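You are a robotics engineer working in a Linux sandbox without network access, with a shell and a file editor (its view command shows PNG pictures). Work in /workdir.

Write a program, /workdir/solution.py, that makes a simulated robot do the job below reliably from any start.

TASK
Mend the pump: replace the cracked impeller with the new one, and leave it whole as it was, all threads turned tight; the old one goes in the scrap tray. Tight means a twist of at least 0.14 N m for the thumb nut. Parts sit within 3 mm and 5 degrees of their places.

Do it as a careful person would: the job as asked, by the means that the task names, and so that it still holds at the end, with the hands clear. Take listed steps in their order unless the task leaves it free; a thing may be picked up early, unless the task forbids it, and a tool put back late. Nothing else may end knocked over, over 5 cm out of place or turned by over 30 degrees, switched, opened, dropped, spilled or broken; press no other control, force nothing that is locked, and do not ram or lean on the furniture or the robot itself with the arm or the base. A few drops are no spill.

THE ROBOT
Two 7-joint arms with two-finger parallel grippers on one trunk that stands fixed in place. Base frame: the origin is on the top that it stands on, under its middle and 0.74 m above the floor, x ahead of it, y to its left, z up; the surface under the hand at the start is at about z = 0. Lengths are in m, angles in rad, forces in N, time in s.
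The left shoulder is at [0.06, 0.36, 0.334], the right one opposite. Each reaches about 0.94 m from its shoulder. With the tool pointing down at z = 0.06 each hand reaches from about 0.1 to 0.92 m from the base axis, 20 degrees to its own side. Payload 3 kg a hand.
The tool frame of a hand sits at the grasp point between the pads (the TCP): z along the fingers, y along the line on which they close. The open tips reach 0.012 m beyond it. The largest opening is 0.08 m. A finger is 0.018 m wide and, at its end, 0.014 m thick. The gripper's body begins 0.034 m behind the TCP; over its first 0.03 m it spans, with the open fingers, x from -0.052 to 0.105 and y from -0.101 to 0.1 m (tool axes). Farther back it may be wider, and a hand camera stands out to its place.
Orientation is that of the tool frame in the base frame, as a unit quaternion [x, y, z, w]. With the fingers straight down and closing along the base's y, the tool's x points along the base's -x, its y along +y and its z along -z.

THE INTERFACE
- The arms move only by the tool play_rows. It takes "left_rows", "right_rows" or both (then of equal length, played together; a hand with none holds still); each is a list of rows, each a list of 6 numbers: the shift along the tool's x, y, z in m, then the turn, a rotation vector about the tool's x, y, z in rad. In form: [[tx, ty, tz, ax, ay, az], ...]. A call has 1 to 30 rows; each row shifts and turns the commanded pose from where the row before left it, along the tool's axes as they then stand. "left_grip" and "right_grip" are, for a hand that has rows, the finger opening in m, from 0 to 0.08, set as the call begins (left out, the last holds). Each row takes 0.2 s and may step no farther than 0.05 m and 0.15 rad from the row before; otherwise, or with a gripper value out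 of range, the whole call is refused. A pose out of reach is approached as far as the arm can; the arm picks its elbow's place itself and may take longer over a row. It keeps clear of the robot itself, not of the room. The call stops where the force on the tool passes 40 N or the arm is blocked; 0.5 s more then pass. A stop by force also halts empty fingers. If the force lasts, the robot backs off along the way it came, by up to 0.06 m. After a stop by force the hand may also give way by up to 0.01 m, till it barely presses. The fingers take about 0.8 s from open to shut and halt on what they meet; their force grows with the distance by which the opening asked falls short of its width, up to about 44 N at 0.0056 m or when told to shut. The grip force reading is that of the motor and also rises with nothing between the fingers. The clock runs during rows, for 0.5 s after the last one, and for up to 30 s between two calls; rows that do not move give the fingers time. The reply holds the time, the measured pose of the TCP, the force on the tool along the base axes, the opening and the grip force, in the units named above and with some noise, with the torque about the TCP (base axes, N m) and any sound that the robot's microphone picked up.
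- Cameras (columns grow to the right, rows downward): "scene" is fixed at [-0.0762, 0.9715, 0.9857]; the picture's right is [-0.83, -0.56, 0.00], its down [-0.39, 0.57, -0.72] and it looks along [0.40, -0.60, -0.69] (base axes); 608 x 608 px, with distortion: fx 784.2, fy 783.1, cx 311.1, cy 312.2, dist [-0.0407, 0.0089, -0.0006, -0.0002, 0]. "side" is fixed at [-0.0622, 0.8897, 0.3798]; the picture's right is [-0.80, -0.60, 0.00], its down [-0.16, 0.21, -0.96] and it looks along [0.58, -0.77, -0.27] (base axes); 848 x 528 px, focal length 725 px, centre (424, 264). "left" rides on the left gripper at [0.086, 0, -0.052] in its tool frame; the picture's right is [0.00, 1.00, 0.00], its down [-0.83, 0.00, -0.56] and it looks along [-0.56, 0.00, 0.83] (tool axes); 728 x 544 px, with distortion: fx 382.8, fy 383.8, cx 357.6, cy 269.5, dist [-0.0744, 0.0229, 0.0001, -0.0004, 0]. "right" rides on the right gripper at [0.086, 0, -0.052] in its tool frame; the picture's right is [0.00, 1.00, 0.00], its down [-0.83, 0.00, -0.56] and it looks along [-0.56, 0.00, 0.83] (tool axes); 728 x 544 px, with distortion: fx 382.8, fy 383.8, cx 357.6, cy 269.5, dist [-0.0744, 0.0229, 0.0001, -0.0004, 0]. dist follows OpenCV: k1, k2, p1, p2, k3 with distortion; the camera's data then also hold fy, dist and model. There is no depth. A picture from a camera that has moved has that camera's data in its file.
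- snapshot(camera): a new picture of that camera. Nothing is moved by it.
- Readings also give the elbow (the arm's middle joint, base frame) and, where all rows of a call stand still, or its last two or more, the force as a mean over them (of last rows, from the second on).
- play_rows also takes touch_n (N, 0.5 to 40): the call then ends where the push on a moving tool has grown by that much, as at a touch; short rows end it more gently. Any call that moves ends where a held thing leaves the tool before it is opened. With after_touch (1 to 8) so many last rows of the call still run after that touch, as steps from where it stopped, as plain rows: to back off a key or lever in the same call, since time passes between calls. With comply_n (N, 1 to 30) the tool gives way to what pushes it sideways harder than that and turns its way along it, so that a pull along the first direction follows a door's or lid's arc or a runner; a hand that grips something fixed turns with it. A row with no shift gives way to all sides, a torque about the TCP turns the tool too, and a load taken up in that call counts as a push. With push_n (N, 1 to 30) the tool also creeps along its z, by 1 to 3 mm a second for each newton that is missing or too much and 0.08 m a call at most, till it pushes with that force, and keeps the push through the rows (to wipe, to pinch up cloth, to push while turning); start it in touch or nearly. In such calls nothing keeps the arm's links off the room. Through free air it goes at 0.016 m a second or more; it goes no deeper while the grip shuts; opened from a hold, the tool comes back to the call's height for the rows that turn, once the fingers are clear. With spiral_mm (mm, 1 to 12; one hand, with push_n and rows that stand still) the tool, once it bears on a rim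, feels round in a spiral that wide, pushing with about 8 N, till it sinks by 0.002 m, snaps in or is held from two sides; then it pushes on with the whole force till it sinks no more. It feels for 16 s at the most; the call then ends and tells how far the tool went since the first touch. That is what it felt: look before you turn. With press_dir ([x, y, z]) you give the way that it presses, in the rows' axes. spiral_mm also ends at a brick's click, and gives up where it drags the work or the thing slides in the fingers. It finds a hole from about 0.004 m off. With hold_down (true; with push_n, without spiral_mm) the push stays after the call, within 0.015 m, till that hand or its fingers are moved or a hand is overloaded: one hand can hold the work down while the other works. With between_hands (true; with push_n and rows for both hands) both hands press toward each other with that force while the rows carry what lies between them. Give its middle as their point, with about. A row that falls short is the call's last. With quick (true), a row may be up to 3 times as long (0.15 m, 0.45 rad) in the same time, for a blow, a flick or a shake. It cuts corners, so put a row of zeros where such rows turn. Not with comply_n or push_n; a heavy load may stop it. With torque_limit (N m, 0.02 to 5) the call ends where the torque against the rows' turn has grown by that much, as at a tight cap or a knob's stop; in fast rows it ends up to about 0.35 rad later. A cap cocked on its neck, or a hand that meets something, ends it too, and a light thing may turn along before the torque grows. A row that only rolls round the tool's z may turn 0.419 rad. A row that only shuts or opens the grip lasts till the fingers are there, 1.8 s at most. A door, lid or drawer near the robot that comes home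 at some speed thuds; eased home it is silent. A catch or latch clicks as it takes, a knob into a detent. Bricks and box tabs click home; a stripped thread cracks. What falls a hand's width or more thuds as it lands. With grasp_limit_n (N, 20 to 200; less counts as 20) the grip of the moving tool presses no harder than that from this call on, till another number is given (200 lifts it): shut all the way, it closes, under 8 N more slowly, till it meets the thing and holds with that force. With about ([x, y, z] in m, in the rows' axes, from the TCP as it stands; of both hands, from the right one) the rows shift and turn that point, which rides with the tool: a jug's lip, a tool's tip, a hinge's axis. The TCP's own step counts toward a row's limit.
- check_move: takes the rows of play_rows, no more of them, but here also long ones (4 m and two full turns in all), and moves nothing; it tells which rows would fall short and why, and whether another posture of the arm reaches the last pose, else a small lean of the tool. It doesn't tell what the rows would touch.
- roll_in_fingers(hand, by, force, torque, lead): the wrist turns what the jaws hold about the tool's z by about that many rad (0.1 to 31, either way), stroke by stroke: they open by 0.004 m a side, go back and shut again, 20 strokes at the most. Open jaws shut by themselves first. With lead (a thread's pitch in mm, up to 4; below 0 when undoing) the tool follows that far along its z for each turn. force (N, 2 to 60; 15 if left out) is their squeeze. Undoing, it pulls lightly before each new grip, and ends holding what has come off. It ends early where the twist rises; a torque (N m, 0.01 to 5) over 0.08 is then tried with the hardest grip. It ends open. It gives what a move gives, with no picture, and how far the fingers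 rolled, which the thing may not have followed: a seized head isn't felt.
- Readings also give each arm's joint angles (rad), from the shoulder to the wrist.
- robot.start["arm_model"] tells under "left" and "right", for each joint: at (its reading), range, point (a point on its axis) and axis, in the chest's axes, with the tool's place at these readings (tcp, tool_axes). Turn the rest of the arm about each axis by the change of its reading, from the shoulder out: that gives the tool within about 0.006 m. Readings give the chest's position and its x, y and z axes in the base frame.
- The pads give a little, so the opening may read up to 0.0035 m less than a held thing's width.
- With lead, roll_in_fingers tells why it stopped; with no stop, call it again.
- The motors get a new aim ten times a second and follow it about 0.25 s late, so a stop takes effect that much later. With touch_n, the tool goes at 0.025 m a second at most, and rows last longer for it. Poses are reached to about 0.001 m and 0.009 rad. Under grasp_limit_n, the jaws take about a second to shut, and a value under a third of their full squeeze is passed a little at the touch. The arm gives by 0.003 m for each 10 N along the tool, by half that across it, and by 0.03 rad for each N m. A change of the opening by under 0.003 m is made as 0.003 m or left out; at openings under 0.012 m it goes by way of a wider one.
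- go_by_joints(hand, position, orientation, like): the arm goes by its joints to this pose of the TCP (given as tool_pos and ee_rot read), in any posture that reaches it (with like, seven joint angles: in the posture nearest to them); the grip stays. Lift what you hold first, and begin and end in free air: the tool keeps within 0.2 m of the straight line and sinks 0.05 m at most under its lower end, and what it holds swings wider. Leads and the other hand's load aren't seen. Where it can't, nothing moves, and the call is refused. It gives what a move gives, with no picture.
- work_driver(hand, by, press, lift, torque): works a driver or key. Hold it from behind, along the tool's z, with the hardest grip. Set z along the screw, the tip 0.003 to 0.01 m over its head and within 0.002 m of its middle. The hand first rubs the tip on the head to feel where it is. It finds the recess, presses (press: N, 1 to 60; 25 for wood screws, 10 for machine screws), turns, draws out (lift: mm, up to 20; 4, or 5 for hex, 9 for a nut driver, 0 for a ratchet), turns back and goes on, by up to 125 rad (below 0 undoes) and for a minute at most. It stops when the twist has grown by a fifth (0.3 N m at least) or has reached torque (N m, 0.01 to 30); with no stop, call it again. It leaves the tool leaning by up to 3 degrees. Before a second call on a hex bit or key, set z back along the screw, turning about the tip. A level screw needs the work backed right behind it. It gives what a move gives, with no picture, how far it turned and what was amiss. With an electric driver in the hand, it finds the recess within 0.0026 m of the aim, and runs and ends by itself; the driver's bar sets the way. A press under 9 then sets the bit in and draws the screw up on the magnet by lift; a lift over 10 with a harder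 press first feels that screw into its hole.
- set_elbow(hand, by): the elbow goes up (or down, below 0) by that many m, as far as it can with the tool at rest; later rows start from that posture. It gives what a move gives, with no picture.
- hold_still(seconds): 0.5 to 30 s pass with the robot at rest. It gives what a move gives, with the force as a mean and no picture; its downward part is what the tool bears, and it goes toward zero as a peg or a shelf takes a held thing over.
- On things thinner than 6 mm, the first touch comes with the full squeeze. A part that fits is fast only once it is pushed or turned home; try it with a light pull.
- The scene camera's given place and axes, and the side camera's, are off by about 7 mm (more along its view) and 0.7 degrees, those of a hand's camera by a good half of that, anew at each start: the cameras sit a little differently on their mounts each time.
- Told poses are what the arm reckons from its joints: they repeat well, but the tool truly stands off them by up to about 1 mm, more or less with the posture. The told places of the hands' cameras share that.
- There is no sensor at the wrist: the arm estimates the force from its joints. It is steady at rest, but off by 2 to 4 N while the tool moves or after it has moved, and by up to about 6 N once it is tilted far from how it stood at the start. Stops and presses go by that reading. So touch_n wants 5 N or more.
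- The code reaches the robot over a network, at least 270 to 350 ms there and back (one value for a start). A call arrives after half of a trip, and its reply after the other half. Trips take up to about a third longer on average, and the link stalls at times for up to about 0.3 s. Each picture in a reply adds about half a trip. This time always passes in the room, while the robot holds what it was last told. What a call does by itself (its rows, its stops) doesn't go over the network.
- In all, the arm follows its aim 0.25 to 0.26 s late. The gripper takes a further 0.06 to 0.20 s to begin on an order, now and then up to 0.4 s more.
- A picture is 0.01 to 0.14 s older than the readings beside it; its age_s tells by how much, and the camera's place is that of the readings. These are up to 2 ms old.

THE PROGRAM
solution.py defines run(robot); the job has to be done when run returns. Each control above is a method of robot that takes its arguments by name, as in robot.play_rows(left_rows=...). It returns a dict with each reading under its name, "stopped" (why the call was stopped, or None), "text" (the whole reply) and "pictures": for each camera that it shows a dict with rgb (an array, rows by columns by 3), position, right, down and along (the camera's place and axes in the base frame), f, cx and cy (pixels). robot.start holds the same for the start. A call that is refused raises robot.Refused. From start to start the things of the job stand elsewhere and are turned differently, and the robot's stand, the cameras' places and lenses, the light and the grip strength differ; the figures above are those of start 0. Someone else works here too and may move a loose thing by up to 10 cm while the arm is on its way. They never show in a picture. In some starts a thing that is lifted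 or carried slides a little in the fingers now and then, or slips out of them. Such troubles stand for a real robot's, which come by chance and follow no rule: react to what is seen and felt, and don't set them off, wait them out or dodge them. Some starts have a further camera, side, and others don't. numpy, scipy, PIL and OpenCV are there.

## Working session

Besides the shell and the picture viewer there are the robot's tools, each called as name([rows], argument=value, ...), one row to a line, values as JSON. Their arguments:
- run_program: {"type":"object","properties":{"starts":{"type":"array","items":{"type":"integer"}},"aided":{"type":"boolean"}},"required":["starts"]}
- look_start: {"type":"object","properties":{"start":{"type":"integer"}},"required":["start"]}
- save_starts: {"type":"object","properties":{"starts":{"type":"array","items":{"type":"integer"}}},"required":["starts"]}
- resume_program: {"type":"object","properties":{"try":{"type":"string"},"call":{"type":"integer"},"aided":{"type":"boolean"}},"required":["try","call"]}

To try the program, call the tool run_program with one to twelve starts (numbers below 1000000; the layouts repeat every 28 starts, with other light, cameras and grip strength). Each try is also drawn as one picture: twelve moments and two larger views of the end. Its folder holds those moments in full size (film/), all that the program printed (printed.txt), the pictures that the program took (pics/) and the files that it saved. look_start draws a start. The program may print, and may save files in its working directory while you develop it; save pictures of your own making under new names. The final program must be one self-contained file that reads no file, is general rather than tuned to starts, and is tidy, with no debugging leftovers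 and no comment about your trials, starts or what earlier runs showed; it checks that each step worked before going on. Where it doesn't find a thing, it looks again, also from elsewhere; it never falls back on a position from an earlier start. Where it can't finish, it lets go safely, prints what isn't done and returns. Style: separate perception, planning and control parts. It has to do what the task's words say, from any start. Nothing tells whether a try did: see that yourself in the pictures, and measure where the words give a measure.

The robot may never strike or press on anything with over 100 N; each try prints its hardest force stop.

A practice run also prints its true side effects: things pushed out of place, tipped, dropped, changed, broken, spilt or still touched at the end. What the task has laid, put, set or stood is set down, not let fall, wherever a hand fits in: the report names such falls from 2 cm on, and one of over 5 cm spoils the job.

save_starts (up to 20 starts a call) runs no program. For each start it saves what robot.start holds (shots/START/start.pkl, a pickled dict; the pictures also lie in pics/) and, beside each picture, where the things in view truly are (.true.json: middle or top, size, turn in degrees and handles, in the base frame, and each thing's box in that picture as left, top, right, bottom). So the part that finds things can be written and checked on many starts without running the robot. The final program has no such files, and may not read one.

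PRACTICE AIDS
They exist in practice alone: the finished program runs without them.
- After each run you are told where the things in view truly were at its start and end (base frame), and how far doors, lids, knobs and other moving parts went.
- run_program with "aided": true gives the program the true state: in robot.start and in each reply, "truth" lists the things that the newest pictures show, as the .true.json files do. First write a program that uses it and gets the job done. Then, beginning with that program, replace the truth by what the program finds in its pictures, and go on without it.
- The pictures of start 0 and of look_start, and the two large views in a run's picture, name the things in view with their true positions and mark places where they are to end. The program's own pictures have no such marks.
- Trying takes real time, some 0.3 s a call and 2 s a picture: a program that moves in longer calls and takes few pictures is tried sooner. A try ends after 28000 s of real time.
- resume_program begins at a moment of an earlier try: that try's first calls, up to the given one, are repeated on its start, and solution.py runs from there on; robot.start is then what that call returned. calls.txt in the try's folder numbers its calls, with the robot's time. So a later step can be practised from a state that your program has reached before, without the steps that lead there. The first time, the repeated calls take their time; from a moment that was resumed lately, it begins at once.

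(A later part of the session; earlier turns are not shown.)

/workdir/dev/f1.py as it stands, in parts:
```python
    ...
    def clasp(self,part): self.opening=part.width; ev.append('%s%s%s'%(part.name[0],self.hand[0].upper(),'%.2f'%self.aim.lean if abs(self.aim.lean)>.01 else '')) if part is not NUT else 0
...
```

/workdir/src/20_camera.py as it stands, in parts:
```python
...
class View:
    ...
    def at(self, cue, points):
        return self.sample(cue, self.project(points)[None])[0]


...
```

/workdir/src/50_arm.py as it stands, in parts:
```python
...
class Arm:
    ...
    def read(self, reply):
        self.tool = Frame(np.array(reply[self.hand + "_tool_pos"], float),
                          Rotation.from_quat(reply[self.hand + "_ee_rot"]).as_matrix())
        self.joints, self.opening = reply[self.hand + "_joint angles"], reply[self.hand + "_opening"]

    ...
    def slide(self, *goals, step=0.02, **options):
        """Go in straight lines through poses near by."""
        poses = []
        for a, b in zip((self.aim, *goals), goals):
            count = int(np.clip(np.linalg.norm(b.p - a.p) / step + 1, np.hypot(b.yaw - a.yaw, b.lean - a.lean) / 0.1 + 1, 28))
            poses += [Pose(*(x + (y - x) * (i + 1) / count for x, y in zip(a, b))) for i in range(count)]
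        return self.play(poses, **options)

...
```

```bash
cd /workdir; cat src/60_job.py
```

```text
class Job:
    """The steps of the repair. Each one checks its result, and raises a Setback if that isn't right."""

    STROKES = round((THREAD_TOP - NUT_SEAT) / PITCH * np.pi / SWEEP)        # from a nut's seat to the thread's end

    def __init__(self, robot):
        self.scene = Scene()
        left, right = ArmModel(robot.start, "left"), ArmModel(robot.start, "right")
        self.arms = [Arm(robot, "left", Planner(left, right, self.scene)),
                     Arm(robot, "right", Planner(right, left, self.scene))]

    # ---- the arms' turns ----

    def rest(self, arm):
        if np.linalg.norm(arm.aim.p - arm.planner.model.rest.p) > 0.01:
            arm.travel(arm.planner.model.rest)

    def engage(self, arm):
        """Give the table to this arm."""
        self.rest(next(other for other in self.arms if other is not arm))
        return arm

    def main_arm(self):
        """The arm farther from the pump, which has room to work on it from straight above."""
        return self.engage(max(self.arms, key=lambda arm: apart(arm.planner.model.shoulder, self.scene.pump.p)))

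    # ---- looking ----

    def overview(self, shift):
        """A picture from each hand, high above the table."""
        for arm in sorted(self.arms, key=lambda arm: -arm.planner.model.sense * arm.aim.p[1]):
            arm.travel(Pose(np.array([0.37, -0.2 * arm.planner.model.sense + shift, 0.33]), 0.0, 0.55))
        return [arm.look() for arm in self.arms]

    def survey(self):
        """Find the pump, the trays and what must be kept clear of."""
        scene, views, middle = self.scene, [], np.array([0.3, 0.0, 0.0])
        for shift in (0.0, 0.08, -0.08):
            views += self.overview(shift)
            pump = search_pump(views, middle, 0.3)
            leaflet = pump and search_leaflet(views, pump)
            trays = {colour: search_tray(views, colour, middle, 0.55) for colour in ("blue", "red")}
            if leaflet and all(trays.values()):
                scene.pump, scene.leaflet, scene.trays = pump, leaflet, trays
                scene.cloth, scene.table = search_cloth(views, pump), bare_table(views, pump.p)
                scene.new.place = upright(at_height(trays["blue"].p, TRAY_FLOOR))
                return
        raise Setback("the pump, its leaflet and both trays aren't all to be seen")

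    def calibrate(self):
        """Learn how each camera sits on its hand, from views all round the pump."""
        for arm in sorted(self.arms, key=lambda arm: apart(arm.planner.model.shoulder, self.scene.pump.p)):
            self.engage(arm)
            views = [self.view_pump(arm)]
            for turn in (-0.8, 0.9, 2.5):
                pose = arm.planner.viewpoint(at_height(self.scene.pump.p, 0.1), 0.105, turn, (0.0, 0.25, -0.25, 0.45))
                if pose:
                    arm.travel(pose)
                    views.append(arm.look())
            (pump, support), mount = calibrate(views, self.scene.pump, 0.01)
            if support < 0.6:
                raise Setback("the views of the pump don't agree")
            self.scene.pump, arm.mount = pump, mount

    def views_around(self, arm, point, distance):
        """Views of a point from above, then from higher up and of what lies around it."""
        around = [(0.12 * level(angle), 0.2) for angle in np.arange(4) * np.pi / 2]
        for shift, each in [(0, distance), (0, 0.25), *around]:
            pose = arm.planner.viewpoint(point + shift, each)
            if pose:
                arm.travel(pose)
                yield arm.look()

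    def view_pump(self, arm):
        """Look for the pump where it last stood and round about. Returns the view that shows it."""
        for view in self.views_around(arm, at_height(self.scene.pump.p, 0.1), 0.12):
            pump = search_pump([view], self.scene.pump.p, 0.15)
            if pump:
                self.scene.pump = refine_pump(view, pump, self.scene.housing.fitted) or pump
                return view
        raise Setback("the pump isn't to be seen")

    def note_trays(self, view):
        for colour, tray in self.scene.trays.items():
            if apart(tray.p, view.camera.p) < 0.2:
                self.scene.trays[colour] = search_tray([view], colour, tray.p, 0.13) or tray

    def spot(self, view, item, near, within):
        """The place of a loose item in this view, or None."""
        for pieces, frame in self.scene.bodies(item):
            view.hide(pieces, frame)
        return find_part(view, item.part, near, within, self.scene.floor)

    def sight(self, view, item, near):
        """Note the place of a loose item if this view shows it close to that point. Returns whether it does."""
        place = self.spot(view, item, near, 0.03)
        item.place, item.doubtful = place or item.place, place is None
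        return place is not None

    def locate(self, item):
        """If it is in doubt where a loose item is, look where it last lay and round about, with one hand's camera
        and then the other's. One that was lost over its stud or shaft may have fallen back onto it."""
        if item.fitted or not item.doubtful:
            return
        near = item.place.p
        if apart(near, self.scene.pump.point(item.seat.p)) < 0.03:
            view, perch = self.view_pump(self.main_arm()), self.scene.pump.carry(item.seat)
            if shows_part(view, item.part, upright(at_height(perch.p, THREAD_TOP)) if item.part is NUT else perch):
                item.fitted, item.place, item.slack = True, None, self.STROKES
                return
        for arm in sorted(self.arms, key=lambda arm: abs(apart(arm.planner.model.shoulder, near) - 0.4)):
            for view in self.views_around(self.engage(arm), at_height(near, 0), 0.16):
                self.note_trays(view)
                for _ in range(3):
                    glimpse = self.spot(view, item, near, 0.25)
                    if glimpse is None:
                        break
                    closer = next(self.views_around(arm, at_height(glimpse.p, 0), 0.12), view)
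                    if self.sight(closer, item, glimpse.p):
                        return
                    view.hide(item.part.pieces, glimpse)
        raise Setback(f"the {item.part.name} isn't to be seen anywhere near")

    def hover(self, arm, pose, height):
        """Go above a pose at the pump and look. Returns the pose as it should be for the pump seen, and the view."""
        before = self.scene.pump
        arm.travel(pose.at(height))
        view = arm.look()
        pump = refine_pump(view, before, self.scene.housing.fitted)
        if pump is None or apart(pump.p, before.p) > 0.006:
            self.view_pump(arm)
            raise Setback("the pump has been moved")
        self.scene.pump = pump
        return pose.following(before, pump), view

    # ---- taking up and setting down ----

    def grip_for(self, item, frame, suits):
        """The arm, engaged, and the pose that take the item from that frame."""
        planner, pose = needed(choose_grip([arm.planner for arm in self.arms], item, frame, suits),
                               f"no hand can get at the {item.part.name}")
        return self.engage(next(arm for arm in self.arms if arm.planner is planner)), pose

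    def pick_up(self, item, suits):
        """Take a loose item, looking at it from just above first. Returns the arm that carries it."""
        item.doubtful, before = True, item.place
        arm, pose = self.grip_for(item, before, suits)
        arm.grip(item.opening)
        arm.travel(pose.moved(UP * 0.04))
        seen = self.sight(arm.look(), item, before.p)
        shift = item.place.point(UP * item.part.height / 2) - before.point(UP * item.part.height / 2)
        if not seen or np.linalg.norm(shift) > 0.008 or item.place.axes[:, 2] @ before.axes[:, 2] < np.cos(0.25):
            raise Setback(f"the {item.part.name} has been moved")
        pose, item.doubtful = gripping(item.part, item.place, pose.yaw, pose.lean), True
        arm.slide(pose.at(arm.aim.p[2]))
        arm.come_down(pose.p[2])
        arm.clasp(item)
        arm.take(item, item.place)
        arm.rise(0.03)
        return arm

    def lift_off(self, item, suits):
        """Draw the housing or the impeller straight up from its seat. Returns the arm that carries it."""
        arm, pose = self.grip_for(item, self.scene.pump.carry(item.seat), suits)
        arm.grip(item.part.opening)
        pose, _ = self.hover(arm, pose, 0.14)
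        arm.slide(pose.at(arm.aim.p[2]))
        arm.come_down(pose.p[2])
        arm.clasp(item)
        arm.take(item, self.scene.pump.carry(item.seat))
        arm.rise(0.014, step=0.001)
        arm.rise(0.034, step=0.003)
        return arm

    def unscrew(self, nut):
        """Turn a nut till it lifts off its stud. Returns the arm that carries it."""
        arm, middle = self.come_to_nut(nut)
        for _ in range(self.STROKES + 12):
            self.turn_nut(arm, nut, middle, 1)
            if nut.slack > self.STROKES and not arm.holds_fast():
                arm.take(nut, upright(arm.tool.p - UP * NUT.grip))
                arm.rise(0.012)
                return arm
        raise Setback("the nut doesn't come off")

    def fetch(self, item, suits):
        """Take an item from wherever it is. Returns the arm that carries it."""
        self.locate(item)
        if not item.fitted:
            return self.pick_up(item, suits)
        return self.unscrew(item) if item.part is NUT else self.lift_off(item, suits)

    def set_down(self, arm, foot, ground):
        """Stand the carried item on that spot if the hand gets there and sees that ground. Returns whether it did."""
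        item = arm.item
        pose = arm.planner.setting(item, arm.hold, foot)
        if pose is None:
            return False
        arm.travel(pose.moved(UP * 0.04))
        view = arm.look()
        view.hide(item.part.pieces, arm.tool.carry(arm.hold))
        if not shows_ground(view, ground, foot, item.part.radius + 0.01):
            return False
        if abs(righting(arm.hold)) > TIPPED + 0.05:
            arm.come_down(pose.p[2] + 0.002)
        elif not arm.lower(pose.p[2] - 0.012):
            raise Setback(f"nothing bears the {item.part.name}")
        arm.release()
        self.sight(arm.look(), item, foot)
        return True

    def park(self, arm):
        """Stand the carried item on a free spot of the table."""
        item = arm.item
        for _ in range(4):
            if item.parking is None:
                item.parking = needed(arm.planner.parking(item, arm.hold), f"there is no room for the {item.part.name}")
            if self.set_down(arm, item.parking, "wood"):
                return
            points, bare = self.scene.table
            self.scene.table, item.parking = (points, np.minimum(bare, apart(points, item.parking))), None
        raise Setback(f"no spot is free for the {item.part.name}")

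    def bring(self, item):
        """Carry an item to just above its seat; if it can't be fitted as it was taken, set it down as nearly upright as
        may be and take it anew. Returns the arm, and the pose in which the item would sit there."""
        def fitting(planner, hold):
            return planner.fitting(item, hold)

        for _ in range(6):
            arm = self.fetch(item, fitting)
            pose = fitting(arm.planner, arm.hold)
            if pose:
                break
            self.park(arm)
        else:
            raise Setback(f"no grip on the {item.part.name} lets it be fitted")
        pose, view = self.hover(arm, pose, max(STUD_TOP + 0.017 + item.part.grip, 0.135))
        seat = self.scene.pump.carry(item.seat)
        if item.part is HOUSING:
            arm.hold = refine_held(view, HOUSING, arm.hold)
            pose = pose.turned(wrap(seat.yaw - pose.frame.carry(arm.hold).yaw))
        return arm, pose if item.part is NUT else placing(arm.hold, seat.p, pose.yaw)

    def insert(self, item, top):
        """Start the housing down its studs or the impeller down its shaft, which end at that height.
        Returns the arm that holds it, and the pose in which it would be seated."""
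        arm, seated = self.bring(item)
        rim = seated.moved(UP * (top - item.seat.p[2]))
        for _ in range(3):
            if not arm.bear_on(rim, 0.005):
                arm.feel_round()
            if arm.tool.p[2] < rim.p[2] - 0.0045:
                return arm, seated
            arm.slide(arm.aim.at(rim.p[2] + 0.006), step=0.002)
        raise Setback(f"the {item.part.name} doesn't go into its place")

    def leave_seated(self, arm):
        """Let go of the item in its seat, and see that it stays there."""
        item = arm.item
        arm.release()
        if not shows_part(arm.look(), item.part, self.scene.pump.carry(item.seat)):
            raise Setback(f"the {item.part.name} doesn't sit in its place")
        item.fitted, item.place = True, None

    # ---- the steps ----

    def reserve_parking(self):
        for item in (self.scene.housing, *self.scene.nuts):
            item.parking = self.main_arm().planner.parking(item)

    def come_to_nut(self, nut):
        """Set the fingers round a nut on its stud. Returns the arm, and the middle of a stroke on the seated nut."""
        arm = self.main_arm()
        arm.grip(NUT.opening)
        middle, _ = self.hover(arm, needed(arm.planner.turning(nut), "the hand has no room to turn a nut"), 0.135)
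        arm.slide(middle.at(arm.aim.p[2]))
        arm.come_down(middle.p[2] + self.lift(nut))
        arm.clasp(nut)
        return arm, middle

    def lift(self, nut):
        """How high a nut on its stud stands over its seat."""
        return np.clip(nut.slack, 0, self.STROKES) * PITCH * SWEEP / np.pi

    def turn_nut(self, arm, nut, middle, way):
        """Give a nut one stroke: outward for a way of 1, inward for -1."""
        pose = middle.moved(UP * self.lift(nut))
        arm.stroke(pose.turned(-way * SWEEP), NUT.opening)
        arm.stroke(pose.turned(way * SWEEP), 0.0)
        if abs(arm.opening - NUT.width) > 0.003:
            raise Setback("the fingers have lost the nut")
        nut.slack += way

    def remove_nut(self, nut):
        self.locate(nut)
        if nut.fitted:
            self.park(self.unscrew(nut))

    def remove_housing(self):
        housing = self.scene.housing
        self.locate(housing)
        if housing.fitted:
            self.park(self.lift_off(housing, lambda planner, hold: planner.setting(housing, hold, housing.parking)))
        elif apart(housing.place.p, self.scene.pump.p) < 0.11:
            self.park(self.pick_up(housing, lambda planner, hold: True))

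    def scrap_impeller(self):
        def suits(planner, hold):
            return planner.setting(old, hold, middle())

        def middle():
            return at_height(self.scene.trays["red"].p, TRAY_FLOOR)

        old = self.scene.old
        arm = self.fetch(old, suits)
        if not self.set_down(arm, middle(), "red"):
            tray = next(filter(None, (search_tray([view], "red", middle(), 0.15)
                                      for view in self.views_around(arm, middle(), 0.2))), None)
            self.scene.trays["red"] = needed(tray, "the scrap tray isn't to be seen")
            if not self.set_down(arm, middle(), "red"):
                raise Setback("the scrap tray has been moved")
        self.locate(old)
        if (np.abs(self.scene.trays["red"].local(old.place.p)[:2]) > TRAY_SIZE / 2 - 0.015).any():
            raise Setback("the cracked impeller doesn't lie in the scrap tray")

    def fit_impeller(self):
        arm, seated = self.insert(self.scene.new, SHAFT_TOP)
        for force in (20.0, 30.0, 30.0):
            arm.lower(seated.p[2] - 0.015, force, 0.001)
            if "snap" in arm.report:
                return self.leave_seated(arm)
        if arm.tool.p[2] > seated.p[2] + 0.0005:
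            raise Setback("the new impeller doesn't go home on the shaft")
        self.leave_seated(arm)

    def fit_housing(self):
        arm, seated = self.insert(self.scene.housing, STUD_TOP)
        arm.lower(seated.p[2] - 0.008, 12.0, 0.002)
        if arm.tool.p[2] > seated.p[2] + 0.002:
            raise Setback("the housing doesn't go down onto the pump")
        self.leave_seated(arm)

    def start_nut(self, nut):
        """Set a nut on its stud and catch the thread. Returns the arm, and the middle of a stroke at the seat."""
        arm, middle = self.bring(nut)
        rim = middle.turned(SWEEP).moved(UP * (STUD_TOP - NUT_SEAT))
        for count in range(4):
            arm.stroke(rim.at(max(arm.aim.p[2], rim.p[2] + 0.008)), None)
            if not arm.bear_on(rim, 0.002) and count:
                arm.feel_round()
            arm.stroke(arm.aim.moved(UP * -0.0013).turned(-2 * SWEEP), None)
            if arm.holds_fast():
                nut.fitted, nut.slack, arm.item = True, self.STROKES - 1, None
                return arm, middle._replace(p=at_height(arm.tool.p, middle.p[2]))
        raise Setback("the nut doesn't catch its thread")

    def fit_nut(self, nut):
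        """Run a nut down to its seat."""
        arm, middle = self.come_to_nut(nut) if nut.slack < self.STROKES else self.start_nut(nut)
        while nut.slack > 0:
            self.turn_nut(arm, nut, middle, -1)
        arm.let_go(NUT)

    def tighten_nut(self, nut):
        """Turn a nut till the fingers slip on it, and try that it withstands a twist well above the one asked for."""
        arm, middle = self.come_to_nut(nut)
        for _ in range(8):
            self.turn_nut(arm, nut, middle, -1)
            if nut.slack <= -3:
                arm.stroke(middle, NUT.opening)
                if arm.stroke(middle.turned(-0.4), 0.0, 0.02, torque_limit=2 * TIGHT):
                    return arm.let_go(NUT)
        raise Setback("the nut doesn't draw tight")

    def check_pump(self):
        view = self.view_pump(self.main_arm())
        for item in (self.scene.housing, *self.scene.nuts):
            if not shows_part(view, item.part, self.scene.pump.carry(item.seat)):
                raise Setback(f"the {item.part.name} isn't to be seen in its place")

    def clear_hands(self):
        for arm in self.arms:
            self.rest(arm)

    def recover(self):
        """Put down whatever is carried, open the fingers and draw the hands up."""
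        for arm in self.arms:
            if arm.item:
                arm.slide(arm.aim.at(max(arm.aim.p[2], min(arm.aim.p[2] + 0.045, 0.16))), step=0.004)
                self.park(arm)
            elif arm.aim.p[2] < 0.13:
                arm.grip(min(arm.opening + 0.012, 0.08))
                arm.rise(0.035)

    def let_go(self):
        """Lower whatever is still carried onto what lies under it, and leave it there."""
        for arm in self.arms:
            if arm.item:
                arm.lower(0.0, step=0.01)
                arm.release()

    def steps(self):
        nuts = list(enumerate(self.scene.nuts, 1))
        return [("find the pump and the trays", self.survey),
                ("measure the pump", self.calibrate),
                ("choose where to lay the parts", self.reserve_parking),
                *((f"take off thumb nut {number}", partial(self.remove_nut, nut)) for number, nut in nuts),
                ("take off the housing", self.remove_housing),
                ("put the cracked impeller in the scrap tray", self.scrap_impeller),
                ("fit the new impeller", self.fit_impeller),
                ("put the housing back", self.fit_housing),
                *((f"screw on thumb nut {number}", partial(self.fit_nut, nut)) for number, nut in nuts),
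                *((f"tighten thumb nut {number}", partial(self.tighten_nut, nut)) for number, nut in nuts),
                ("check the pump", self.check_pump),
                ("draw the hands clear", self.clear_hands)]

    def attempt(self, name, step, tries):
        """Run a step till it works. Returns whether it did."""
        for count in range(tries):
            if count % 5 == 0:
                for arm in self.arms:
                    arm.planner.shunned.clear()
            try:
                if count:
                    self.recover()
                step()
                return True
            except Setback as setback:
                print(f"{name}: {setback}")
        return False


def run(robot):
    job = Job(robot)
    steps = job.steps()
    for index, (name, step) in enumerate(steps):
        if not job.attempt(name, step, 10):
            job.attempt("put the parts down", job.recover, 3)
            job.attempt("let go", job.let_go, 1)
            job.attempt("draw the hands clear", job.clear_hands, 2)
            print("Not done: " + "; ".join(name for name, _ in steps[index:]))
            return
    print("The pump is mended.")
```

```bash
cd /workdir; cat dev/build.sh; cat dev/f1.py; cat dev/mkr.sh; cat dev/harness.py 2>/dev/null; ls dev; nproc
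```

```text
#!/bin/bash
# build.sh final | build.sh dev [stop-step-prefix] [extra.py]
cd /workdir
cat src/[1-6]*.py > solution.py
if [ "$1" = dev ]; then echo "STOP = '$2'" >> solution.py; cat dev/harness.py >> solution.py; [ -n "$3" ] && cat $3 >> solution.py; fi
python -m py_compile solution.py && wc -l solution.py
# kinematic dry run of the whole job
exec(open('/workdir/dev/q1.py').read().split("if __name__")[0])
import types,traceback
def dry(s,seed=0,verbose=False):
    sc0,_=build(s); st=load(f'/workdir/shots/{s}/start.pkl'); rng=np.random.default_rng(seed*100+s)
    robot=types.SimpleNamespace(start=st,Refused=KeyError,play_rows='rows',go_by_joints='joints')
    job=Job(robot); sc=job.scene; ev=[]
    def order(self,control,goal,**a):
        q=self.planner.model.solve(goal)
        if q is not None and self.planner.model.forward(q)[1][2,1]<-.495: ev.append('!WALL')
        if q is None or (q<self.planner.model.limits[:,0]).any() or (q>self.planner.model.limits[:,1]).any(): ev.append('!LIMIT %s %s'%(self.hand[0],goal.p))
        self.aim=goal; self.tool=self.command=goal.frame; self.report='snap'
        g=a.get(self.hand+'_grip')
        if g is not None: self.opening=g or NUT.width
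        return 'torque_limit' in a
    def clasp(self,part): self.opening=part.width; ev.append('%s%s%s'%(part.name[0],self.hand[0].upper(),'%.2f'%self.aim.lean if abs(self.aim.lean)>.01 else '')) if part is not NUT else 0
    def lower(self,z,force=6.,step=0):
        caller=traceback.extract_stack()[-2].name
        if caller=='set_down': self.slide(self.aim.at(z+.006)); return True
        if caller in('fit_impeller','fit_housing'): self.slide(self.aim.at(z+(.015 if caller=='fit_impeller' else .008))); return True
        self.slide(self.aim.at(z)); return False
    Arm.order,Arm.clasp,Arm.lower=order,clasp,lower
    Arm.look=lambda self:types.SimpleNamespace(hide=lambda *a:0,camera=self.tool)
    Arm.holds_fast=lambda self:self.item is not None
    G=globals()
    G['search_pump']=lambda *a:sc.pump or sc0.pump
    G['search_leaflet']=lambda *a:sc0.leaflet
    G['search_tray']=lambda v,c,*a:sc.trays.get(c) or sc0.trays[c]
    G['search_cloth']=lambda *a:sc0.cloth
    G['bare_table']=lambda *a:sc0.table
    G['calibrate']=lambda v,p,d:(Fit(p,1),np.zeros(6))
    G['refine_pump']=lambda v,p,c:p
    G['refine_held']=lambda v,p,h:h
    G['shows_ground']=G['shows_part']=lambda *a:True
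    def find_part(v,part,near,within,floor):
        it=min((i for i in sc.items if i.part is part),key=lambda i:apart(i.place.p,near) if i.place else 9)
        if it.fitted: return sc.pump.carry(it.seat)
        if it is sc.new and not it.__dict__.get('seen'): it.seen=True; return sc0.new.place
        return upright(at_height(near,floor(near)),it.place.yaw)
    G['find_part']=find_part
    if seed:
        for _ in range(200):
            d=rng.uniform(.04,.1)*level(rng.uniform(0,7)); c=rng.choice(['blue','red']); t=sc0.trays[c]; t=t._replace(p=t.p+d)
            P=t.point(lattice([-.5,0,.5],[-.5,0,.5],[0])*[*TRAY_SIZE,0])
            l=sc0.leaflet.local(P)
            if apart(P,sc0.pump.p).min()>.1 and not((l[:,0]>-.01)&(np.abs(l[:,1])<.22)).any() and min(apart(P,[.06,y]).min() for y in(.36,-.36))>.11 and np.abs(P[:,1]).max()<.5:
                sc0.trays[c]=t
                if c=='blue': sc0.new.place=sc0.new.place._replace(p=sc0.new.place.p+d)
                ev.append('%s>%s'%(c,t.p[:2].round(2))); break
    _route=Planner.route
    def route(self,*a):
        r=_route(self,*a)
        if r and len(r)>1: ev.append('via%d'%len(r))
        return r
    Planner.route=route
    t0=time.time()
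    try:
      for name,step in job.steps():
        for k in range(4):
            try:
                if k: job.recover()
                step(); break
            except Setback as e: ev.append('[%s: %s]'%(name,e))
        else: ev.append('FAILED'); break
    finally: Planner.route=_route
    return '%2d/%d %s %.0fs'%(s,seed,' '.join(ev),time.time()-t0)
if __name__=='__main__':
    from multiprocessing import Pool
    seeds=eval(sys.argv[1]); L=[int(a) for a in sys.argv[2:]] or range(28)
    with Pool() as p:
        for o in p.starmap(dry,[(s,k) for k in seeds for s in L],1): print(o[:400])
#!/bin/bash
# mkr.sh script start : resume experiment on top of src
cd /workdir
cat src/[1-6]*.py > solution.py
echo "STOP = ''" >> solution.py; cat dev/harness.py >> solution.py
python - "$2" >> solution.py <<'P'
import pickle,sys
s=pickle.load(open(f'shots/{sys.argv[1]}/start.pkl','rb'))
print('START =',repr({'arm_model':s['arm_model']}))
P
cat >> solution.py <<'P'
def truth(r, name, near=None):
    t = [t for t in r.get('truth', []) if t['name'] == name and 'centre' in t]
    if near is not None: t = sorted(t, key=lambda t: np.linalg.norm(np.array(t['centre'][:2]) - near[:2]))
    return (t[0]['centre'], t[0]['yaw'], t[0]['tilt']) if t else None
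def run(robot):
    P = Proxy(robot); P.start = dict(START, **robot.start)
    try: experiment(P, Job(P))
    finally: pickle.dump(LOG, open('log.pkl', 'wb'))
P
cat $1 >> solution.py
python -m py_compile solution.py


# ---- development harness ----
import pickle, time, traceback, sys
np.set_printoptions(precision=4, suppress=True, linewidth=200)
LOG, NOTE = [], open('note.txt', 'w')
def note(*a): print(*a, file=NOTE, flush=True)
class Proxy:
    def __init__(s, robot):
        s.robot, s.start, s.Refused, s.n, s.last, s.pics = robot, robot.start, robot.Refused, 0, robot.start, 0
    def __getattr__(s, name):
        def call(**kw):
            stack = [f.name for f in traceback.extract_stack()[:-1] if f.name not in ('run', '_run', '<module>', 'attempt', 'order', 'play', 'w', 'main', '<genexpr>', 'look', 'inner')]
            s.n += 1
            r = getattr(s.robot, name)(**kw)
            if name != 'snapshot': s.last = r
            s.reply = r
            LOG.append(dict(n=s.n, name=name, kw=kw, stack=stack[-6:], r={k: v for k, v in r.items() if k != 'pictures'}))
            return r
        return call
_order, _look, _attempt, _run = Arm.order, Arm.look, Job.attempt, run
def order(self, control, goal, **kw):
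    try: return _order(self, control, goal, **kw)
    finally:
        if LOG: LOG[-1].update(hand=self.hand, goal=(goal.p, goal.yaw, goal.lean), cmd=self.command.p, item=self.item and self.item.part.name, hold=self.item and tuple(self.hold))
def look(self):
    v = _look(self); P = self.robot; pic = dict(P.reply['pictures'][self.hand])
    pic['rgb'] = cv2.imencode('.png', np.asarray(pic['rgb']))[1]
    sc = self.planner.scene
    pickle.dump(dict(pic=pic, truth=P.reply.get('truth'), p=self.tool.p, R=self.tool.axes, opening=self.opening, mount=self.mount, gains=self.gains,
                     pump=sc.pump and tuple(sc.pump), closed=sc.housing.fitted, item=self.item and self.item.part.name, hold=self.item and tuple(self.hold), stack=LOG[-1]['stack'], hand=self.hand), open('v%04d.pkl' % P.n, 'wb'))
    return v
def attempt(self, name, step, tries):
    P = self.arms[0].robot; note('==', name, 'call', P.n, 't', P.last['time_s'])
    if STOP and name.startswith(STOP): raise StopIteration
    def inner():
        try: step()
        except Setback as e: note('SETBACK call', P.n, e); raise
    try: return _attempt(self, name, inner, tries)
    finally: pickle.dump(LOG, open('log.pkl', 'wb'))
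def brief(x):
    if isinstance(x, Fit): return brief(x.frame) + ' s=%.2f' % x.support
    if isinstance(x, Frame): return '%s yaw %.1f tilt %.1f' % (x.p, np.degrees(x.yaw), np.degrees(x.tilt))
    if isinstance(x, tuple): return ' '.join(map(brief, x))
    return str(x)
def spy(name):
    f = globals()[name]
    def w(*a, **k):
        r = f(*a, **k); note('  ', LOG[-1]['n'], name, getattr(a[1], 'name', a[1] if isinstance(a[1], str) else ''), brief(r)); return r
    globals()[name] = w
for _n in ('search_pump', 'search_tray', 'search_leaflet', 'calibrate', 'refine_pump', 'find_part', 'refine_held', 'shows_ground', 'shows_part'): spy(_n)
Arm.order, Arm.look, Job.attempt = order, look, attempt
def run(robot):
    try: _run(Proxy(robot))
    except StopIteration: pass
    finally: pickle.dump(LOG, open('log.pkl', 'wb'))
base.py
build.sh
cal0R.pkl
core0.py
ds.pkl
ds.py
ds2.pkl
ds2.py
ds3.pkl
ds3.py
ds4.py
dt.py
dt2.py
e1.py
e2.py
e3.py
ed.py
f1.py
harness.py
k1.py
kin.py
layouts.py
lg.py
m1.py
m2.py
m3.py
m4.py
mk.sh
mkr.sh
mont.py
p1.py
p2.py
p3.py
p4.py
p5.py
q1.py
r1.py
ref.py
ref2.py
s1.py
s2.py
sh2.py
show.py
slips.py
t1.py
t2.py
t3.py
util.py
vis.py
x1.py
x10.py
x2.py
x3.py
x4.py
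x5.py
x6.py
x7.py
x8.py
x9.py
2
```

```bash
cd /workdir; python - <<'E'
s=open('dev/f1.py').read()
s=s.replace("def clasp(self,part): self.opening","def clasp(self,item): part=item.part; self.opening").replace("self.slide(self.aim.at(z+.006)); return True","self.slide(self.aim.at(z+.012)); return True")
open('dev/f1.py','w').write(s)
E
cat dev/q1.py | head -40; dev/build.sh dev ""; sleep 200; cat /tmp/d2.txt | tail -30
```

```text
exec(open('/workdir/dev/util.py').read())
sys.path.insert(0,'/workdir/dev')
from layouts import layout
def build(s):
    th=layout(s); st=load(f'/workdir/shots/{s}/start.pkl'); sc=Scene()
    F=lambda n:upright(at_height(th[n][0],0),np.radians(th[n][1] or 0))
    sc.pump=F('pump jig'); lf=F('pump leaflet'); y=lf.yaw+np.pi/2
    sc.leaflet=upright(lf.p-0.0965*level(y),y)
    sc.trays={'blue':F('spares tray' if 'spares tray' in th else 'new impeller'),'red':F('scrap tray')}
    if 'yellow t-shirt' in th: sc.cloth=cylinder(0.08,0,0,at_height(th['yellow t-shirt'][0],0))
    sc.new.place=upright(at_height(th['new impeller'][0],.004))
    g=Grid(sc.pump.p,0.45,0.005); P=g.points; free=np.ones(P.shape[:2],bool)
    for f,size in [(sc.pump,PLATE_SIZE)]+[(t,TRAY_SIZE) for t in sc.trays.values()]: free&=~(np.abs(f.local(P)[...,:2])<size/2).all(-1)
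    l=sc.leaflet.local(P); free&=~((l[...,0]>0)&(np.abs(l[...,1])<.21))
    free&=(P[...,0]>0.06)&(P[...,0]<0.55)&(np.abs(P[...,1])<0.53)
    for c in ([.06,.36],[.06,-.36]): free&=apart(P,c)>0.13
    room=cv2.distanceTransform(np.uint8(free),cv2.DIST_L2,5)*g.cell
    sc.table=P[::2,::2].reshape(-1,3),room[::2,::2].ravel()
    M={h:ArmModel(st,h) for h in ('left','right')}
    return sc,{'left':Planner(M['left'],M['right'],sc),'right':Planner(M['right'],M['left'],sc)}
if __name__=='__main__':
  for s in map(int,sys.argv[1:]) if sys.argv[1:] else range(28):
    t0=time.time()
    try: sc,PL=build(s)
    except KeyError as e: print(s,'missing',e); continue
    h=max(PL,key=lambda h:apart(PL[h].model.shoulder,sc.pump.p)); P=PL[h]; o=f'{s:2d} {h[0]} '
    for hh in PL:
        vs=[PL[hh].viewpoint(sc.pump.p+UP*.1,.105,t,le) for t,le in ((0,(.45,.25,0)),(.9,(0,.25,.45)),(-.8,(0,.25,.45)),(-2.5,(0,-.25)),(2.5,(0,-.25)))]
        o+=hh[0]+':'+''.join('-' if v is None else str(int(abs(v.lean)*10)) for v in vs)+' '
    for n in sc.nuts:
        p=P.turning(n); o+=' nut '+('NONE' if p is None else '%.3f'%min(P.room(p.turned(a),n) for a in np.linspace(-.85,.85,5)))
    for it in sc.items[:4]:
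        it.parking=P.parking(it); o+=' '+('NONE' if it.parking is None else '%.2f'%apart(it.parking,sc.pump.p))
    for it in sc.items[:4]:
        it.fitted=False; it.place=upright(it.parking) if it.parking is not None else None
    for it,src in ((sc.old,sc.pump.carry(sc.old.seat)),(sc.new,sc.new.place)):
      for hh in PL:
        r='-'
        for lean in LEANS[:5]:
            g=next(PL[hh].grips(it,src,lean),None)
1658 solution.py
     026_start31/v0251 d0.22 T 0 right k0 l0 1.81 t0 | wrong l0 1.64 t180 e0 | false l1 1.32 t82
     025_start48/v0250 d0.23 T 0 right k0 l0 1.73 t0 | wrong l0 1.55 t180 e0 | false l0 1.17 t90
('pump housing', 0) 3 ok 3 wrong stance 0 false 0 maxfalse 0.61 time 6.7 true q [1.72 1.74 1.8 ] margin q [1.18 1.18 1.2 ]
     025_start30/v0229 d0.14 T 0 right k0 l0 1.72 t0 | wrong l0 0.53 t0 e55 | false l0 0.61 t0
     026_start70/v0298 d0.15 T 0 right k0 l0 1.80 t0 | wrong l0 0.62 t0 e17 | false l0 0.49 t0
     026_start40/v0292 d0.15 T 0 right k1 l0 1.83 t0 | wrong l0 0.00 t0 e0 | false l0 0.13 t0
('pump housing', 10) 9 ok 9 wrong stance 0 false 0 maxfalse 1.01 time 4.9 true q [1.55 1.57 1.64] margin q [0.22 0.29 0.36]
     026_start51/v0356 d0.29 T 8 right k0 l1 1.64 t8 | wrong l1 1.42 t8 e21 | false l0 0.86 t0
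     026_start51/v0303 d0.26 T 8 right k0 l1 1.55 t8 | wrong l0 1.24 t0 e1 | false l0 0.95 t0
     026_start51/v0290 d0.26 T 8 right k0 l1 1.57 t8 | wrong l0 1.25 t0 e1 | false l0 0.91 t0
     026_start51/v0312 d0.29 T 8 right k0 l1 1.61 t7 | wrong l0 1.25 t0 e1 | false l0 0.91 t0
     026_start51/v0325 d0.29 T 8 right k1 l1 1.62 t8 | wrong l0 1.30 t0 e1 | false l0 0.90 t0
('thumb nut', 0) 129 ok 129 wrong stance 0 false 0 maxfalse 1.44 time 5.7 true q [1.41 1.6  1.73] margin q [0.04 0.19 0.33]
     025_start32/v0358 d0.30 T 0 right k2 l0 1.68 t0 | wrong l0 1.64 t90 e2 | false l0 0.98 t90
     026_start35/v0451 d0.33 T 0 right k0 l0 1.68 t0 | wrong l0 1.64 t89 e1 | false l0 0.91 t90
     025_start46/v0227 d0.26 T 0 right k2 l0 1.69 t0 | wrong l0 1.58 t89 e7 | false l0 1.15 t89
     026_start39/v0208 d0.14 T 0 right k0 l0 1.41 t0 | wrong l0 1.30 t89 e1 | false l0 0.88 t89
     026_start55/v0225 d0.20 T 0 right k3 l0 1.55 t0 | wrong l0 1.43 t89 e2 | false l0 1.07 t90
('thumb nut', 90) 19 ok 17 wrong stance 1 false 0 maxfalse 1.12 time 5.7 true q [1.21 1.46 1.67] margin q [-0.01  0.05  0.38]
     026_start35/v0232 d0.19 T 90 right k1 l0 1.21 t89 | wrong l0 1.12 t0 e1 | false l0 1.12 t0
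     026_start35/v0385 d0.29 T 90 right k5 l0 1.40 t89 | wrong l0 1.41 t0 e1 | false l0 0.89 t0
     026_start35/v0453 d0.29 T 90 right k4 l0 1.48 t89 | wrong l0 1.47 t0 e2 | false l0 0.77 t89
     026_start35/v0397 d0.29 T 90 right k3 l0 1.50 t90 | wrong l0 1.44 t0 e1 | false l0 1.02 t89
     026_start35/v0409 d0.29 T 90 right k5 l0 1.51 t90 | wrong l0 1.44 t0 e2 | false l0 0.81 t0
('thumb nut', 180) 17 ok 17 wrong stance 0 false 0 maxfalse 1.33 time 5.5 true q [1.51 1.63 1.68] margin q [0.3  0.32 0.52]
     026_start70/v0212 d0.24 T 180 right k0 l0 1.51 t180 | wrong l0 0.00 t0 e0 | false l0 1.09 t0
     026_start70/v0462 d0.13 T 180 right k0 l0 1.65 t180 | wrong l0 1.35 t0 e3 | false l0 1.11 t90
     026_start70/v0445 d0.14 T 180 right k1 l0 1.64 t180 | wrong l0 1.33 t0 e4 | false l0 1.03 t89
     026_start70/v0482 d0.13 T 180 right k0 l0 1.63 t180 | wrong l1 1.10 t2 e3 | false l0 1.04 t89
     026_start70/v0522 d0.13 T 180 right k0 l0 1.66 t180 | wrong l0 1.34 t0 e3 | false l0 1.03 t90
```

```bash
cd /workdir; head -20 /tmp/d2.txt | cut -c1-170; (OMP_NUM_THREADS=1 nohup python dev/f1.py "[0]" > /tmp/f1.txt 2>&1 &)
```

```text
109 890 278
('cracked impeller', 0) 8 ok 8 wrong stance 0 false 0 maxfalse 0.53 time 2.6 true q [1.65 1.67 1.69] margin q [0.19 0.2  0.33]
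     026_start70/v0592 d0.35 T 0 right k0 l0 1.80 t0 | wrong l0 1.61 t180 e4 | false l0 0.00 t0
     026_start70/v0512 d0.35 T 0 right k0 l0 1.80 t0 | wrong l0 1.59 t180 e4 | false l0 0.53 t89
     025_start54/v0250 d0.14 T 0 right k0 l1 1.69 t1 | wrong l1 1.39 t178 e1 | false l0 0.37 t0
     025_start44/v0245 d0.13 T 0 right k0 l0 1.68 t0 | wrong l1 1.36 t178 e1 | false l0 0.27 t0
     025_start32/v0249 d0.14 T 0 right k0 l0 1.68 t0 | wrong l1 1.33 t176 e2 | false l0 0.23 t136
('new impeller', 0) 19 ok 19 wrong stance 0 false 0 maxfalse 1.34 time 6.9 true q [1.73 1.78 1.83] margin q [0.01 0.13 0.37]
     025_start32/v0301 d0.22 T 0 right k0 l0 1.82 t0 | wrong l0 1.80 t180 e0 | false l1 1.34 t84
     026_start40/v0251 d0.22 T 0 right k0 l0 1.74 t0 | wrong l0 1.62 t180 e1 | false l1 1.32 t82
     025_start49/v0251 d0.22 T 0 right k0 l0 1.80 t0 | wrong l0 1.67 t180 e1 | false l0 1.16 t89
     026_start31/v0251 d0.22 T 0 right k0 l0 1.81 t0 | wrong l0 1.64 t180 e0 | false l1 1.32 t82
     025_start48/v0250 d0.23 T 0 right k0 l0 1.73 t0 | wrong l0 1.55 t180 e0 | false l0 1.17 t90
('pump housing', 0) 3 ok 3 wrong stance 0 false 0 maxfalse 0.61 time 6.7 true q [1.72 1.74 1.8 ] margin q [1.18 1.18 1.2 ]
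     025_start30/v0229 d0.14 T 0 right k0 l0 1.72 t0 | wrong l0 0.53 t0 e55 | false l0 0.61 t0
     026_start70/v0298 d0.15 T 0 right k0 l0 1.80 t0 | wrong l0 0.62 t0 e17 | false l0 0.49 t0
     026_start40/v0292 d0.15 T 0 right k1 l0 1.83 t0 | wrong l0 0.00 t0 e0 | false l0 0.13 t0
('pump housing', 10) 9 ok 9 wrong stance 0 false 0 maxfalse 1.01 time 4.9 true q [1.55 1.57 1.64] margin q [0.22 0.29 0.36]
     026_start51/v0356 d0.29 T 8 right k0 l1 1.64 t8 | wrong l1 1.42 t8 e21 | false l0 0.86 t0
     026_start51/v0303 d0.26 T 8 right k0 l1 1.55 t8 | wrong l0 1.24 t0 e1 | false l0 0.95 t0
```

run_program(starts=[70,35,51,38,28,42], aided=true)

```text
start 70: the program ran to its end; ended at 1324 s after 557 calls; force stops 0; side effects: none; picture: runs/029_start70/film.png
truly, at the start (base frame, m): pump jig middle [0.214, 0.11, 0.047], turned -84.0 degrees; pump housing middle [0.224, 0.103, 0.081], turned -84.0 degrees; new impeller middle [0.28, 0.399, 0.015], turned -118.0 degrees; thumb nut middle [0.26, 0.115, 0.091], turned -84.0 degrees; thumb nut middle [0.187, 0.147, 0.091], turned -84.0 degrees; thumb nut middle [0.196, 0.068, 0.091], turned -84.0 degrees; scrap top [0.3, -0.154, 0.004], turned -75.0 degrees; pump leaflet middle [0.495, -0.002, 0.133], turned -92.0 degrees; yellow t-shirt middle [0.275, 0.614, 0.035], its own corners (two of the hem, then the upper outer ends) [[0.28, 0.694, 0.002], [0.298, 0.618, 0.001], [0.177, 0.597, 0.001], [0.348, 0.674, 0.003]], the middle of its top edge [0.222, 0.522, 0.002], 17% lying open; spares tray middle [0.272, 0.364, 0.01], turned -118.0 degrees
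truly, at the end (base frame, m): pump jig middle [0.213, 0.108, 0.047], turned -83.0 degrees; pump housing middle [0.223, 0.101, 0.081], turned -83.0 degrees; new impeller middle [0.213, 0.108, 0.068], turned -142.0 degrees; thumb nut middle [0.258, 0.113, 0.091], turned -31.0 degrees; thumb nut middle [0.185, 0.145, 0.091], turned -38.0 degrees; thumb nut middle [0.195, 0.065, 0.091], turned 10.0 degrees; cracked impeller middle [0.297, -0.156, 0.015], turned -137.0 degrees; scrap top [0.3, -0.154, 0.004], turned -75.0 degrees; yellow t-shirt middle [0.275, 0.614, 0.035], its own corners (two of the hem, then the upper outer ends) [[0.28, 0.694, 0.002], [0.298, 0.618, 0.001], [0.177, 0.597, 0.001], [0.348, 0.674, 0.003]], the middle of its top edge [0.222, 0.522, 0.002], 17% lying open
The pump is mended.

start 35: the program ran to its end; ended at 1288 s after 535 calls; force stops 0; side effects: none; picture: runs/029_start35/film.png
truly, at the start (base frame, m): pump jig middle [0.206, -0.083, 0.047], turned -128.0 degrees; pump housing middle [0.208, -0.095, 0.081], turned -128.0 degrees; new impeller middle [0.392, 0.272, 0.015], turned -94.0 degrees; thumb nut middle [0.242, -0.111, 0.091], turned -128.0 degrees; thumb nut middle [0.212, -0.037, 0.091], turned -128.0 degrees; thumb nut middle [0.163, -0.1, 0.091], turned -128.0 degrees; cracked impeller middle [0.206, -0.083, 0.068], turned -128.0 degrees; scrap top [0.444, -0.348, 0.004], turned -86.0 degrees; pump leaflet middle [0.607, 0.018, 0.133], turned -87.0 degrees; scrap tray middle [0.444, -0.348, 0.01], turned -86.0 degrees; spares tray middle [0.4, 0.237, 0.01], turned -94.0 degrees
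truly, at the end (base frame, m): pump jig middle [0.202, -0.081, 0.047], turned -129.0 degrees; pump housing middle [0.205, -0.093, 0.081], turned -129.0 degrees; new impeller middle [0.202, -0.081, 0.068], turned 85.0 degrees; thumb nut middle [0.238, -0.11, 0.091], turned -112.0 degrees; thumb nut middle [0.209, -0.035, 0.091], turned 116.0 degrees; thumb nut middle [0.159, -0.098, 0.091], turned -55.0 degrees; cracked impeller middle [0.445, -0.352, 0.015], turned 103.0 degrees; scrap top [0.444, -0.349, 0.004], turned -86.0 degrees
The pump is mended.

start 51: the program ran to its end; ended at 1296 s after 541 calls; force stops 0; side effects: none; picture: runs/029_start51/film.png
truly, at the start (base frame, m): pump jig middle [0.311, 0.02, 0.047], turned -93.0 degrees; pump housing middle [0.32, 0.012, 0.081], turned -93.0 degrees; new impeller middle [0.352, 0.297, 0.015], turned -88.0 degrees; thumb nut middle [0.357, 0.018, 0.091], turned -93.0 degrees; thumb nut middle [0.29, 0.061, 0.091], turned -93.0 degrees; thumb nut middle [0.286, -0.018, 0.091], turned -93.0 degrees; cracked impeller middle [0.311, 0.02, 0.068], turned -93.0 degrees; scrap top [0.323, -0.312, 0.004], turned -96.0 degrees; pump leaflet middle [0.549, -0.04, 0.133], turned -90.0 degrees; spares tray middle [0.363, 0.262, 0.01], turned -88.0 degrees; scrap tray middle [0.323, -0.312, 0.01], turned -96.0 degrees; yellow t-shirt middle [0.325, 0.514, 0.035], its own corners (two of the hem, then the upper outer ends) [[0.33, 0.594, 0.002], [0.348, 0.518, 0.001], [0.227, 0.497, 0.001], [0.398, 0.574, 0.003]], the middle of its top edge [0.272, 0.422, 0.002], 17% lying open
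truly, at the end (base frame, m): pump jig middle [0.309, 0.02, 0.047], turned -94.0 degrees; pump housing middle [0.318, 0.012, 0.081], turned -94.0 degrees; new impeller middle [0.309, 0.02, 0.068], turned -123.0 degrees; thumb nut middle [0.355, 0.017, 0.091], turned 83.0 degrees; thumb nut middle [0.289, 0.061, 0.091], turned -112.0 degrees; thumb nut middle [0.283, -0.018, 0.091], turned -97.0 degrees; cracked impeller middle [0.323, -0.311, 0.015], turned -63.0 degrees; scrap top [0.323, -0.313, 0.004], turned -96.0 degrees; yellow t-shirt middle [0.325, 0.514, 0.035], its own corners (two of the hem, then the upper outer ends) [[0.33, 0.594, 0.002], [0.348, 0.518, 0.001], [0.227, 0.497, 0.001], [0.398, 0.574, 0.003]], the middle of its top edge [0.272, 0.422, 0.002], 17% lying open
The pump is mended.

start 38: the program ran to its end; ended at 1352 s after 550 calls; force stops 1, the hardest at 40 N; side effects: none; picture: runs/029_start38/film.png
truly, at the start (base frame, m): pump jig middle [0.228, -0.005, 0.047], turned -114.0 degrees; pump housing middle [0.234, -0.016, 0.081], turned -114.0 degrees; new impeller middle [0.352, 0.34, 0.015], turned -107.0 degrees; thumb nut middle [0.27, -0.024, 0.091], turned -114.0 degrees; thumb nut middle [0.223, 0.041, 0.091], turned -114.0 degrees; thumb nut middle [0.191, -0.032, 0.091], turned -114.0 degrees; cracked impeller middle [0.228, -0.005, 0.068], turned -114.0 degrees; scrap top [0.293, -0.235, 0.004], turned -79.0 degrees; pump leaflet middle [0.561, -0.006, 0.133], turned -90.0 degrees; spares tray middle [0.351, 0.303, 0.01], turned -107.0 degrees; scrap tray middle [0.293, -0.235, 0.01], turned -79.0 degrees
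truly, at the end (base frame, m): pump jig middle [0.226, -0.005, 0.047], turned -115.0 degrees; pump housing middle [0.231, -0.017, 0.081], turned -115.0 degrees; new impeller middle [0.226, -0.005, 0.068], turned -112.0 degrees; thumb nut middle [0.268, -0.024, 0.091], turned -74.0 degrees; thumb nut middle [0.222, 0.041, 0.091], turned -114.0 degrees; thumb nut middle [0.189, -0.032, 0.091], turned -61.0 degrees; cracked impeller middle [0.29, -0.239, 0.015], turned 175.0 degrees; scrap top [0.293, -0.236, 0.004], turned -79.0 degrees; yellow t-shirt middle [0.325, 0.564, 0.035], its own corners (two of the hem, then the upper outer ends) [[0.33, 0.644, 0.002], [0.348, 0.568, 0.001], [0.227, 0.547, 0.001], [0.398, 0.624, 0.003]], the middle of its top edge [0.272, 0.472, 0.002], 17% lying open
fit the new impeller: stopped in row 1 (right hand): the force on the tool passed its limit at 40 N (the readings are from after the stop); the commanded pose is now the measured one
The pump is mended.

start 28: the program ran to its end; ended at 1275 s after 559 calls; force stops 1, the hardest at 40 N; side effects: none; picture: runs/029_start28/film.png
truly, at the start (base frame, m): pump jig middle [0.284, 0.13, 0.047], turned -134.0 degrees; pump housing middle [0.285, 0.118, 0.081], turned -134.0 degrees; new impeller middle [0.351, 0.391, 0.015], turned -109.0 degrees; thumb nut middle [0.317, 0.098, 0.091], turned -134.0 degrees; thumb nut middle [0.295, 0.175, 0.091], turned -134.0 degrees; thumb nut middle [0.24, 0.118, 0.091], turned -134.0 degrees; scrap top [0.343, -0.191, 0.004], turned -61.0 degrees; pump leaflet middle [0.565, 0.075, 0.133], turned -90.0 degrees; yellow t-shirt middle [0.325, 0.614, 0.035], its own corners (two of the hem, then the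 upper outer ends) [[0.33, 0.694, 0.002], [0.348, 0.618, 0.001], [0.227, 0.597, 0.001], [0.398, 0.674, 0.003]], the middle of its top edge [0.272, 0.522, 0.002], 17% lying open; spares tray middle [0.349, 0.355, 0.01], turned -109.0 degrees; scrap tray middle [0.343, -0.191, 0.01], turned -61.0 degrees
truly, at the end (base frame, m): pump jig middle [0.282, 0.129, 0.047], turned -136.0 degrees; pump housing middle [0.283, 0.117, 0.081], turned -136.0 degrees; thumb nut middle [0.314, 0.096, 0.091], turned -103.0 degrees; thumb nut middle [0.295, 0.173, 0.091], turned -93.0 degrees; thumb nut middle [0.237, 0.118, 0.091], turned -94.0 degrees; cracked impeller middle [0.342, -0.193, 0.015], turned -170.0 degrees; scrap top [0.343, -0.191, 0.004], turned -61.0 degrees; yellow t-shirt middle [0.325, 0.614, 0.035], its own corners (two of the hem, then the upper outer ends) [[0.33, 0.694, 0.002], [0.348, 0.618, 0.001], [0.227, 0.597, 0.001], [0.398, 0.674, 0.003]], the middle of its top edge [0.272, 0.522, 0.002], 17% lying open
screw on thumb nut 3: stopped in row 7 (right hand): the force on the tool passed its limit at 40 N (the readings are from after the stop); the commanded pose is now the measured one
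The pump is mended.

start 42: the program ran to its end; ended at 1369 s after 556 calls; force stops 0; side effects: none; picture: runs/029_start42/film.png
truly, at the start (base frame, m): pump jig middle [0.214, 0.11, 0.047], turned -84.0 degrees; pump housing middle [0.224, 0.103, 0.081], turned -84.0 degrees; new impeller middle [0.28, 0.399, 0.015], turned -118.0 degrees; thumb nut middle [0.26, 0.115, 0.091], turned -84.0 degrees; thumb nut middle [0.187, 0.147, 0.091], turned -84.0 degrees; thumb nut middle [0.196, 0.068, 0.091], turned -84.0 degrees; scrap top [0.3, -0.154, 0.004], turned -75.0 degrees; pump leaflet middle [0.495, -0.002, 0.133], turned -92.0 degrees; yellow t-shirt middle [0.275, 0.614, 0.035], its own corners (two of the hem, then the upper outer ends) [[0.28, 0.694, 0.002], [0.298, 0.618, 0.001], [0.177, 0.597, 0.001], [0.348, 0.674, 0.003]], the middle of its top edge [0.222, 0.522, 0.002], 17% lying open; spares tray middle [0.272, 0.364, 0.01], turned -118.0 degrees
truly, at the end (base frame, m): pump jig middle [0.212, 0.108, 0.047], turned -83.0 degrees; pump housing middle [0.223, 0.101, 0.081], turned -84.0 degrees; new impeller middle [0.212, 0.108, 0.068], turned -113.0 degrees; thumb nut middle [0.258, 0.114, 0.091], turned -33.0 degrees; thumb nut middle [0.185, 0.145, 0.091], turned -31.0 degrees; thumb nut middle [0.194, 0.066, 0.091], turned 7.0 degrees; cracked impeller middle [0.298, -0.156, 0.015], turned -115.0 degrees; scrap top [0.3, -0.154, 0.004], turned -75.0 degrees; yellow t-shirt middle [0.275, 0.614, 0.035], its own corners (two of the hem, then the upper outer ends) [[0.28, 0.694, 0.002], [0.298, 0.618, 0.001], [0.177, 0.597, 0.001], [0.348, 0.674, 0.003]], the middle of its top edge [0.222, 0.522, 0.002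], 17% lying open
The pump is mended.
```

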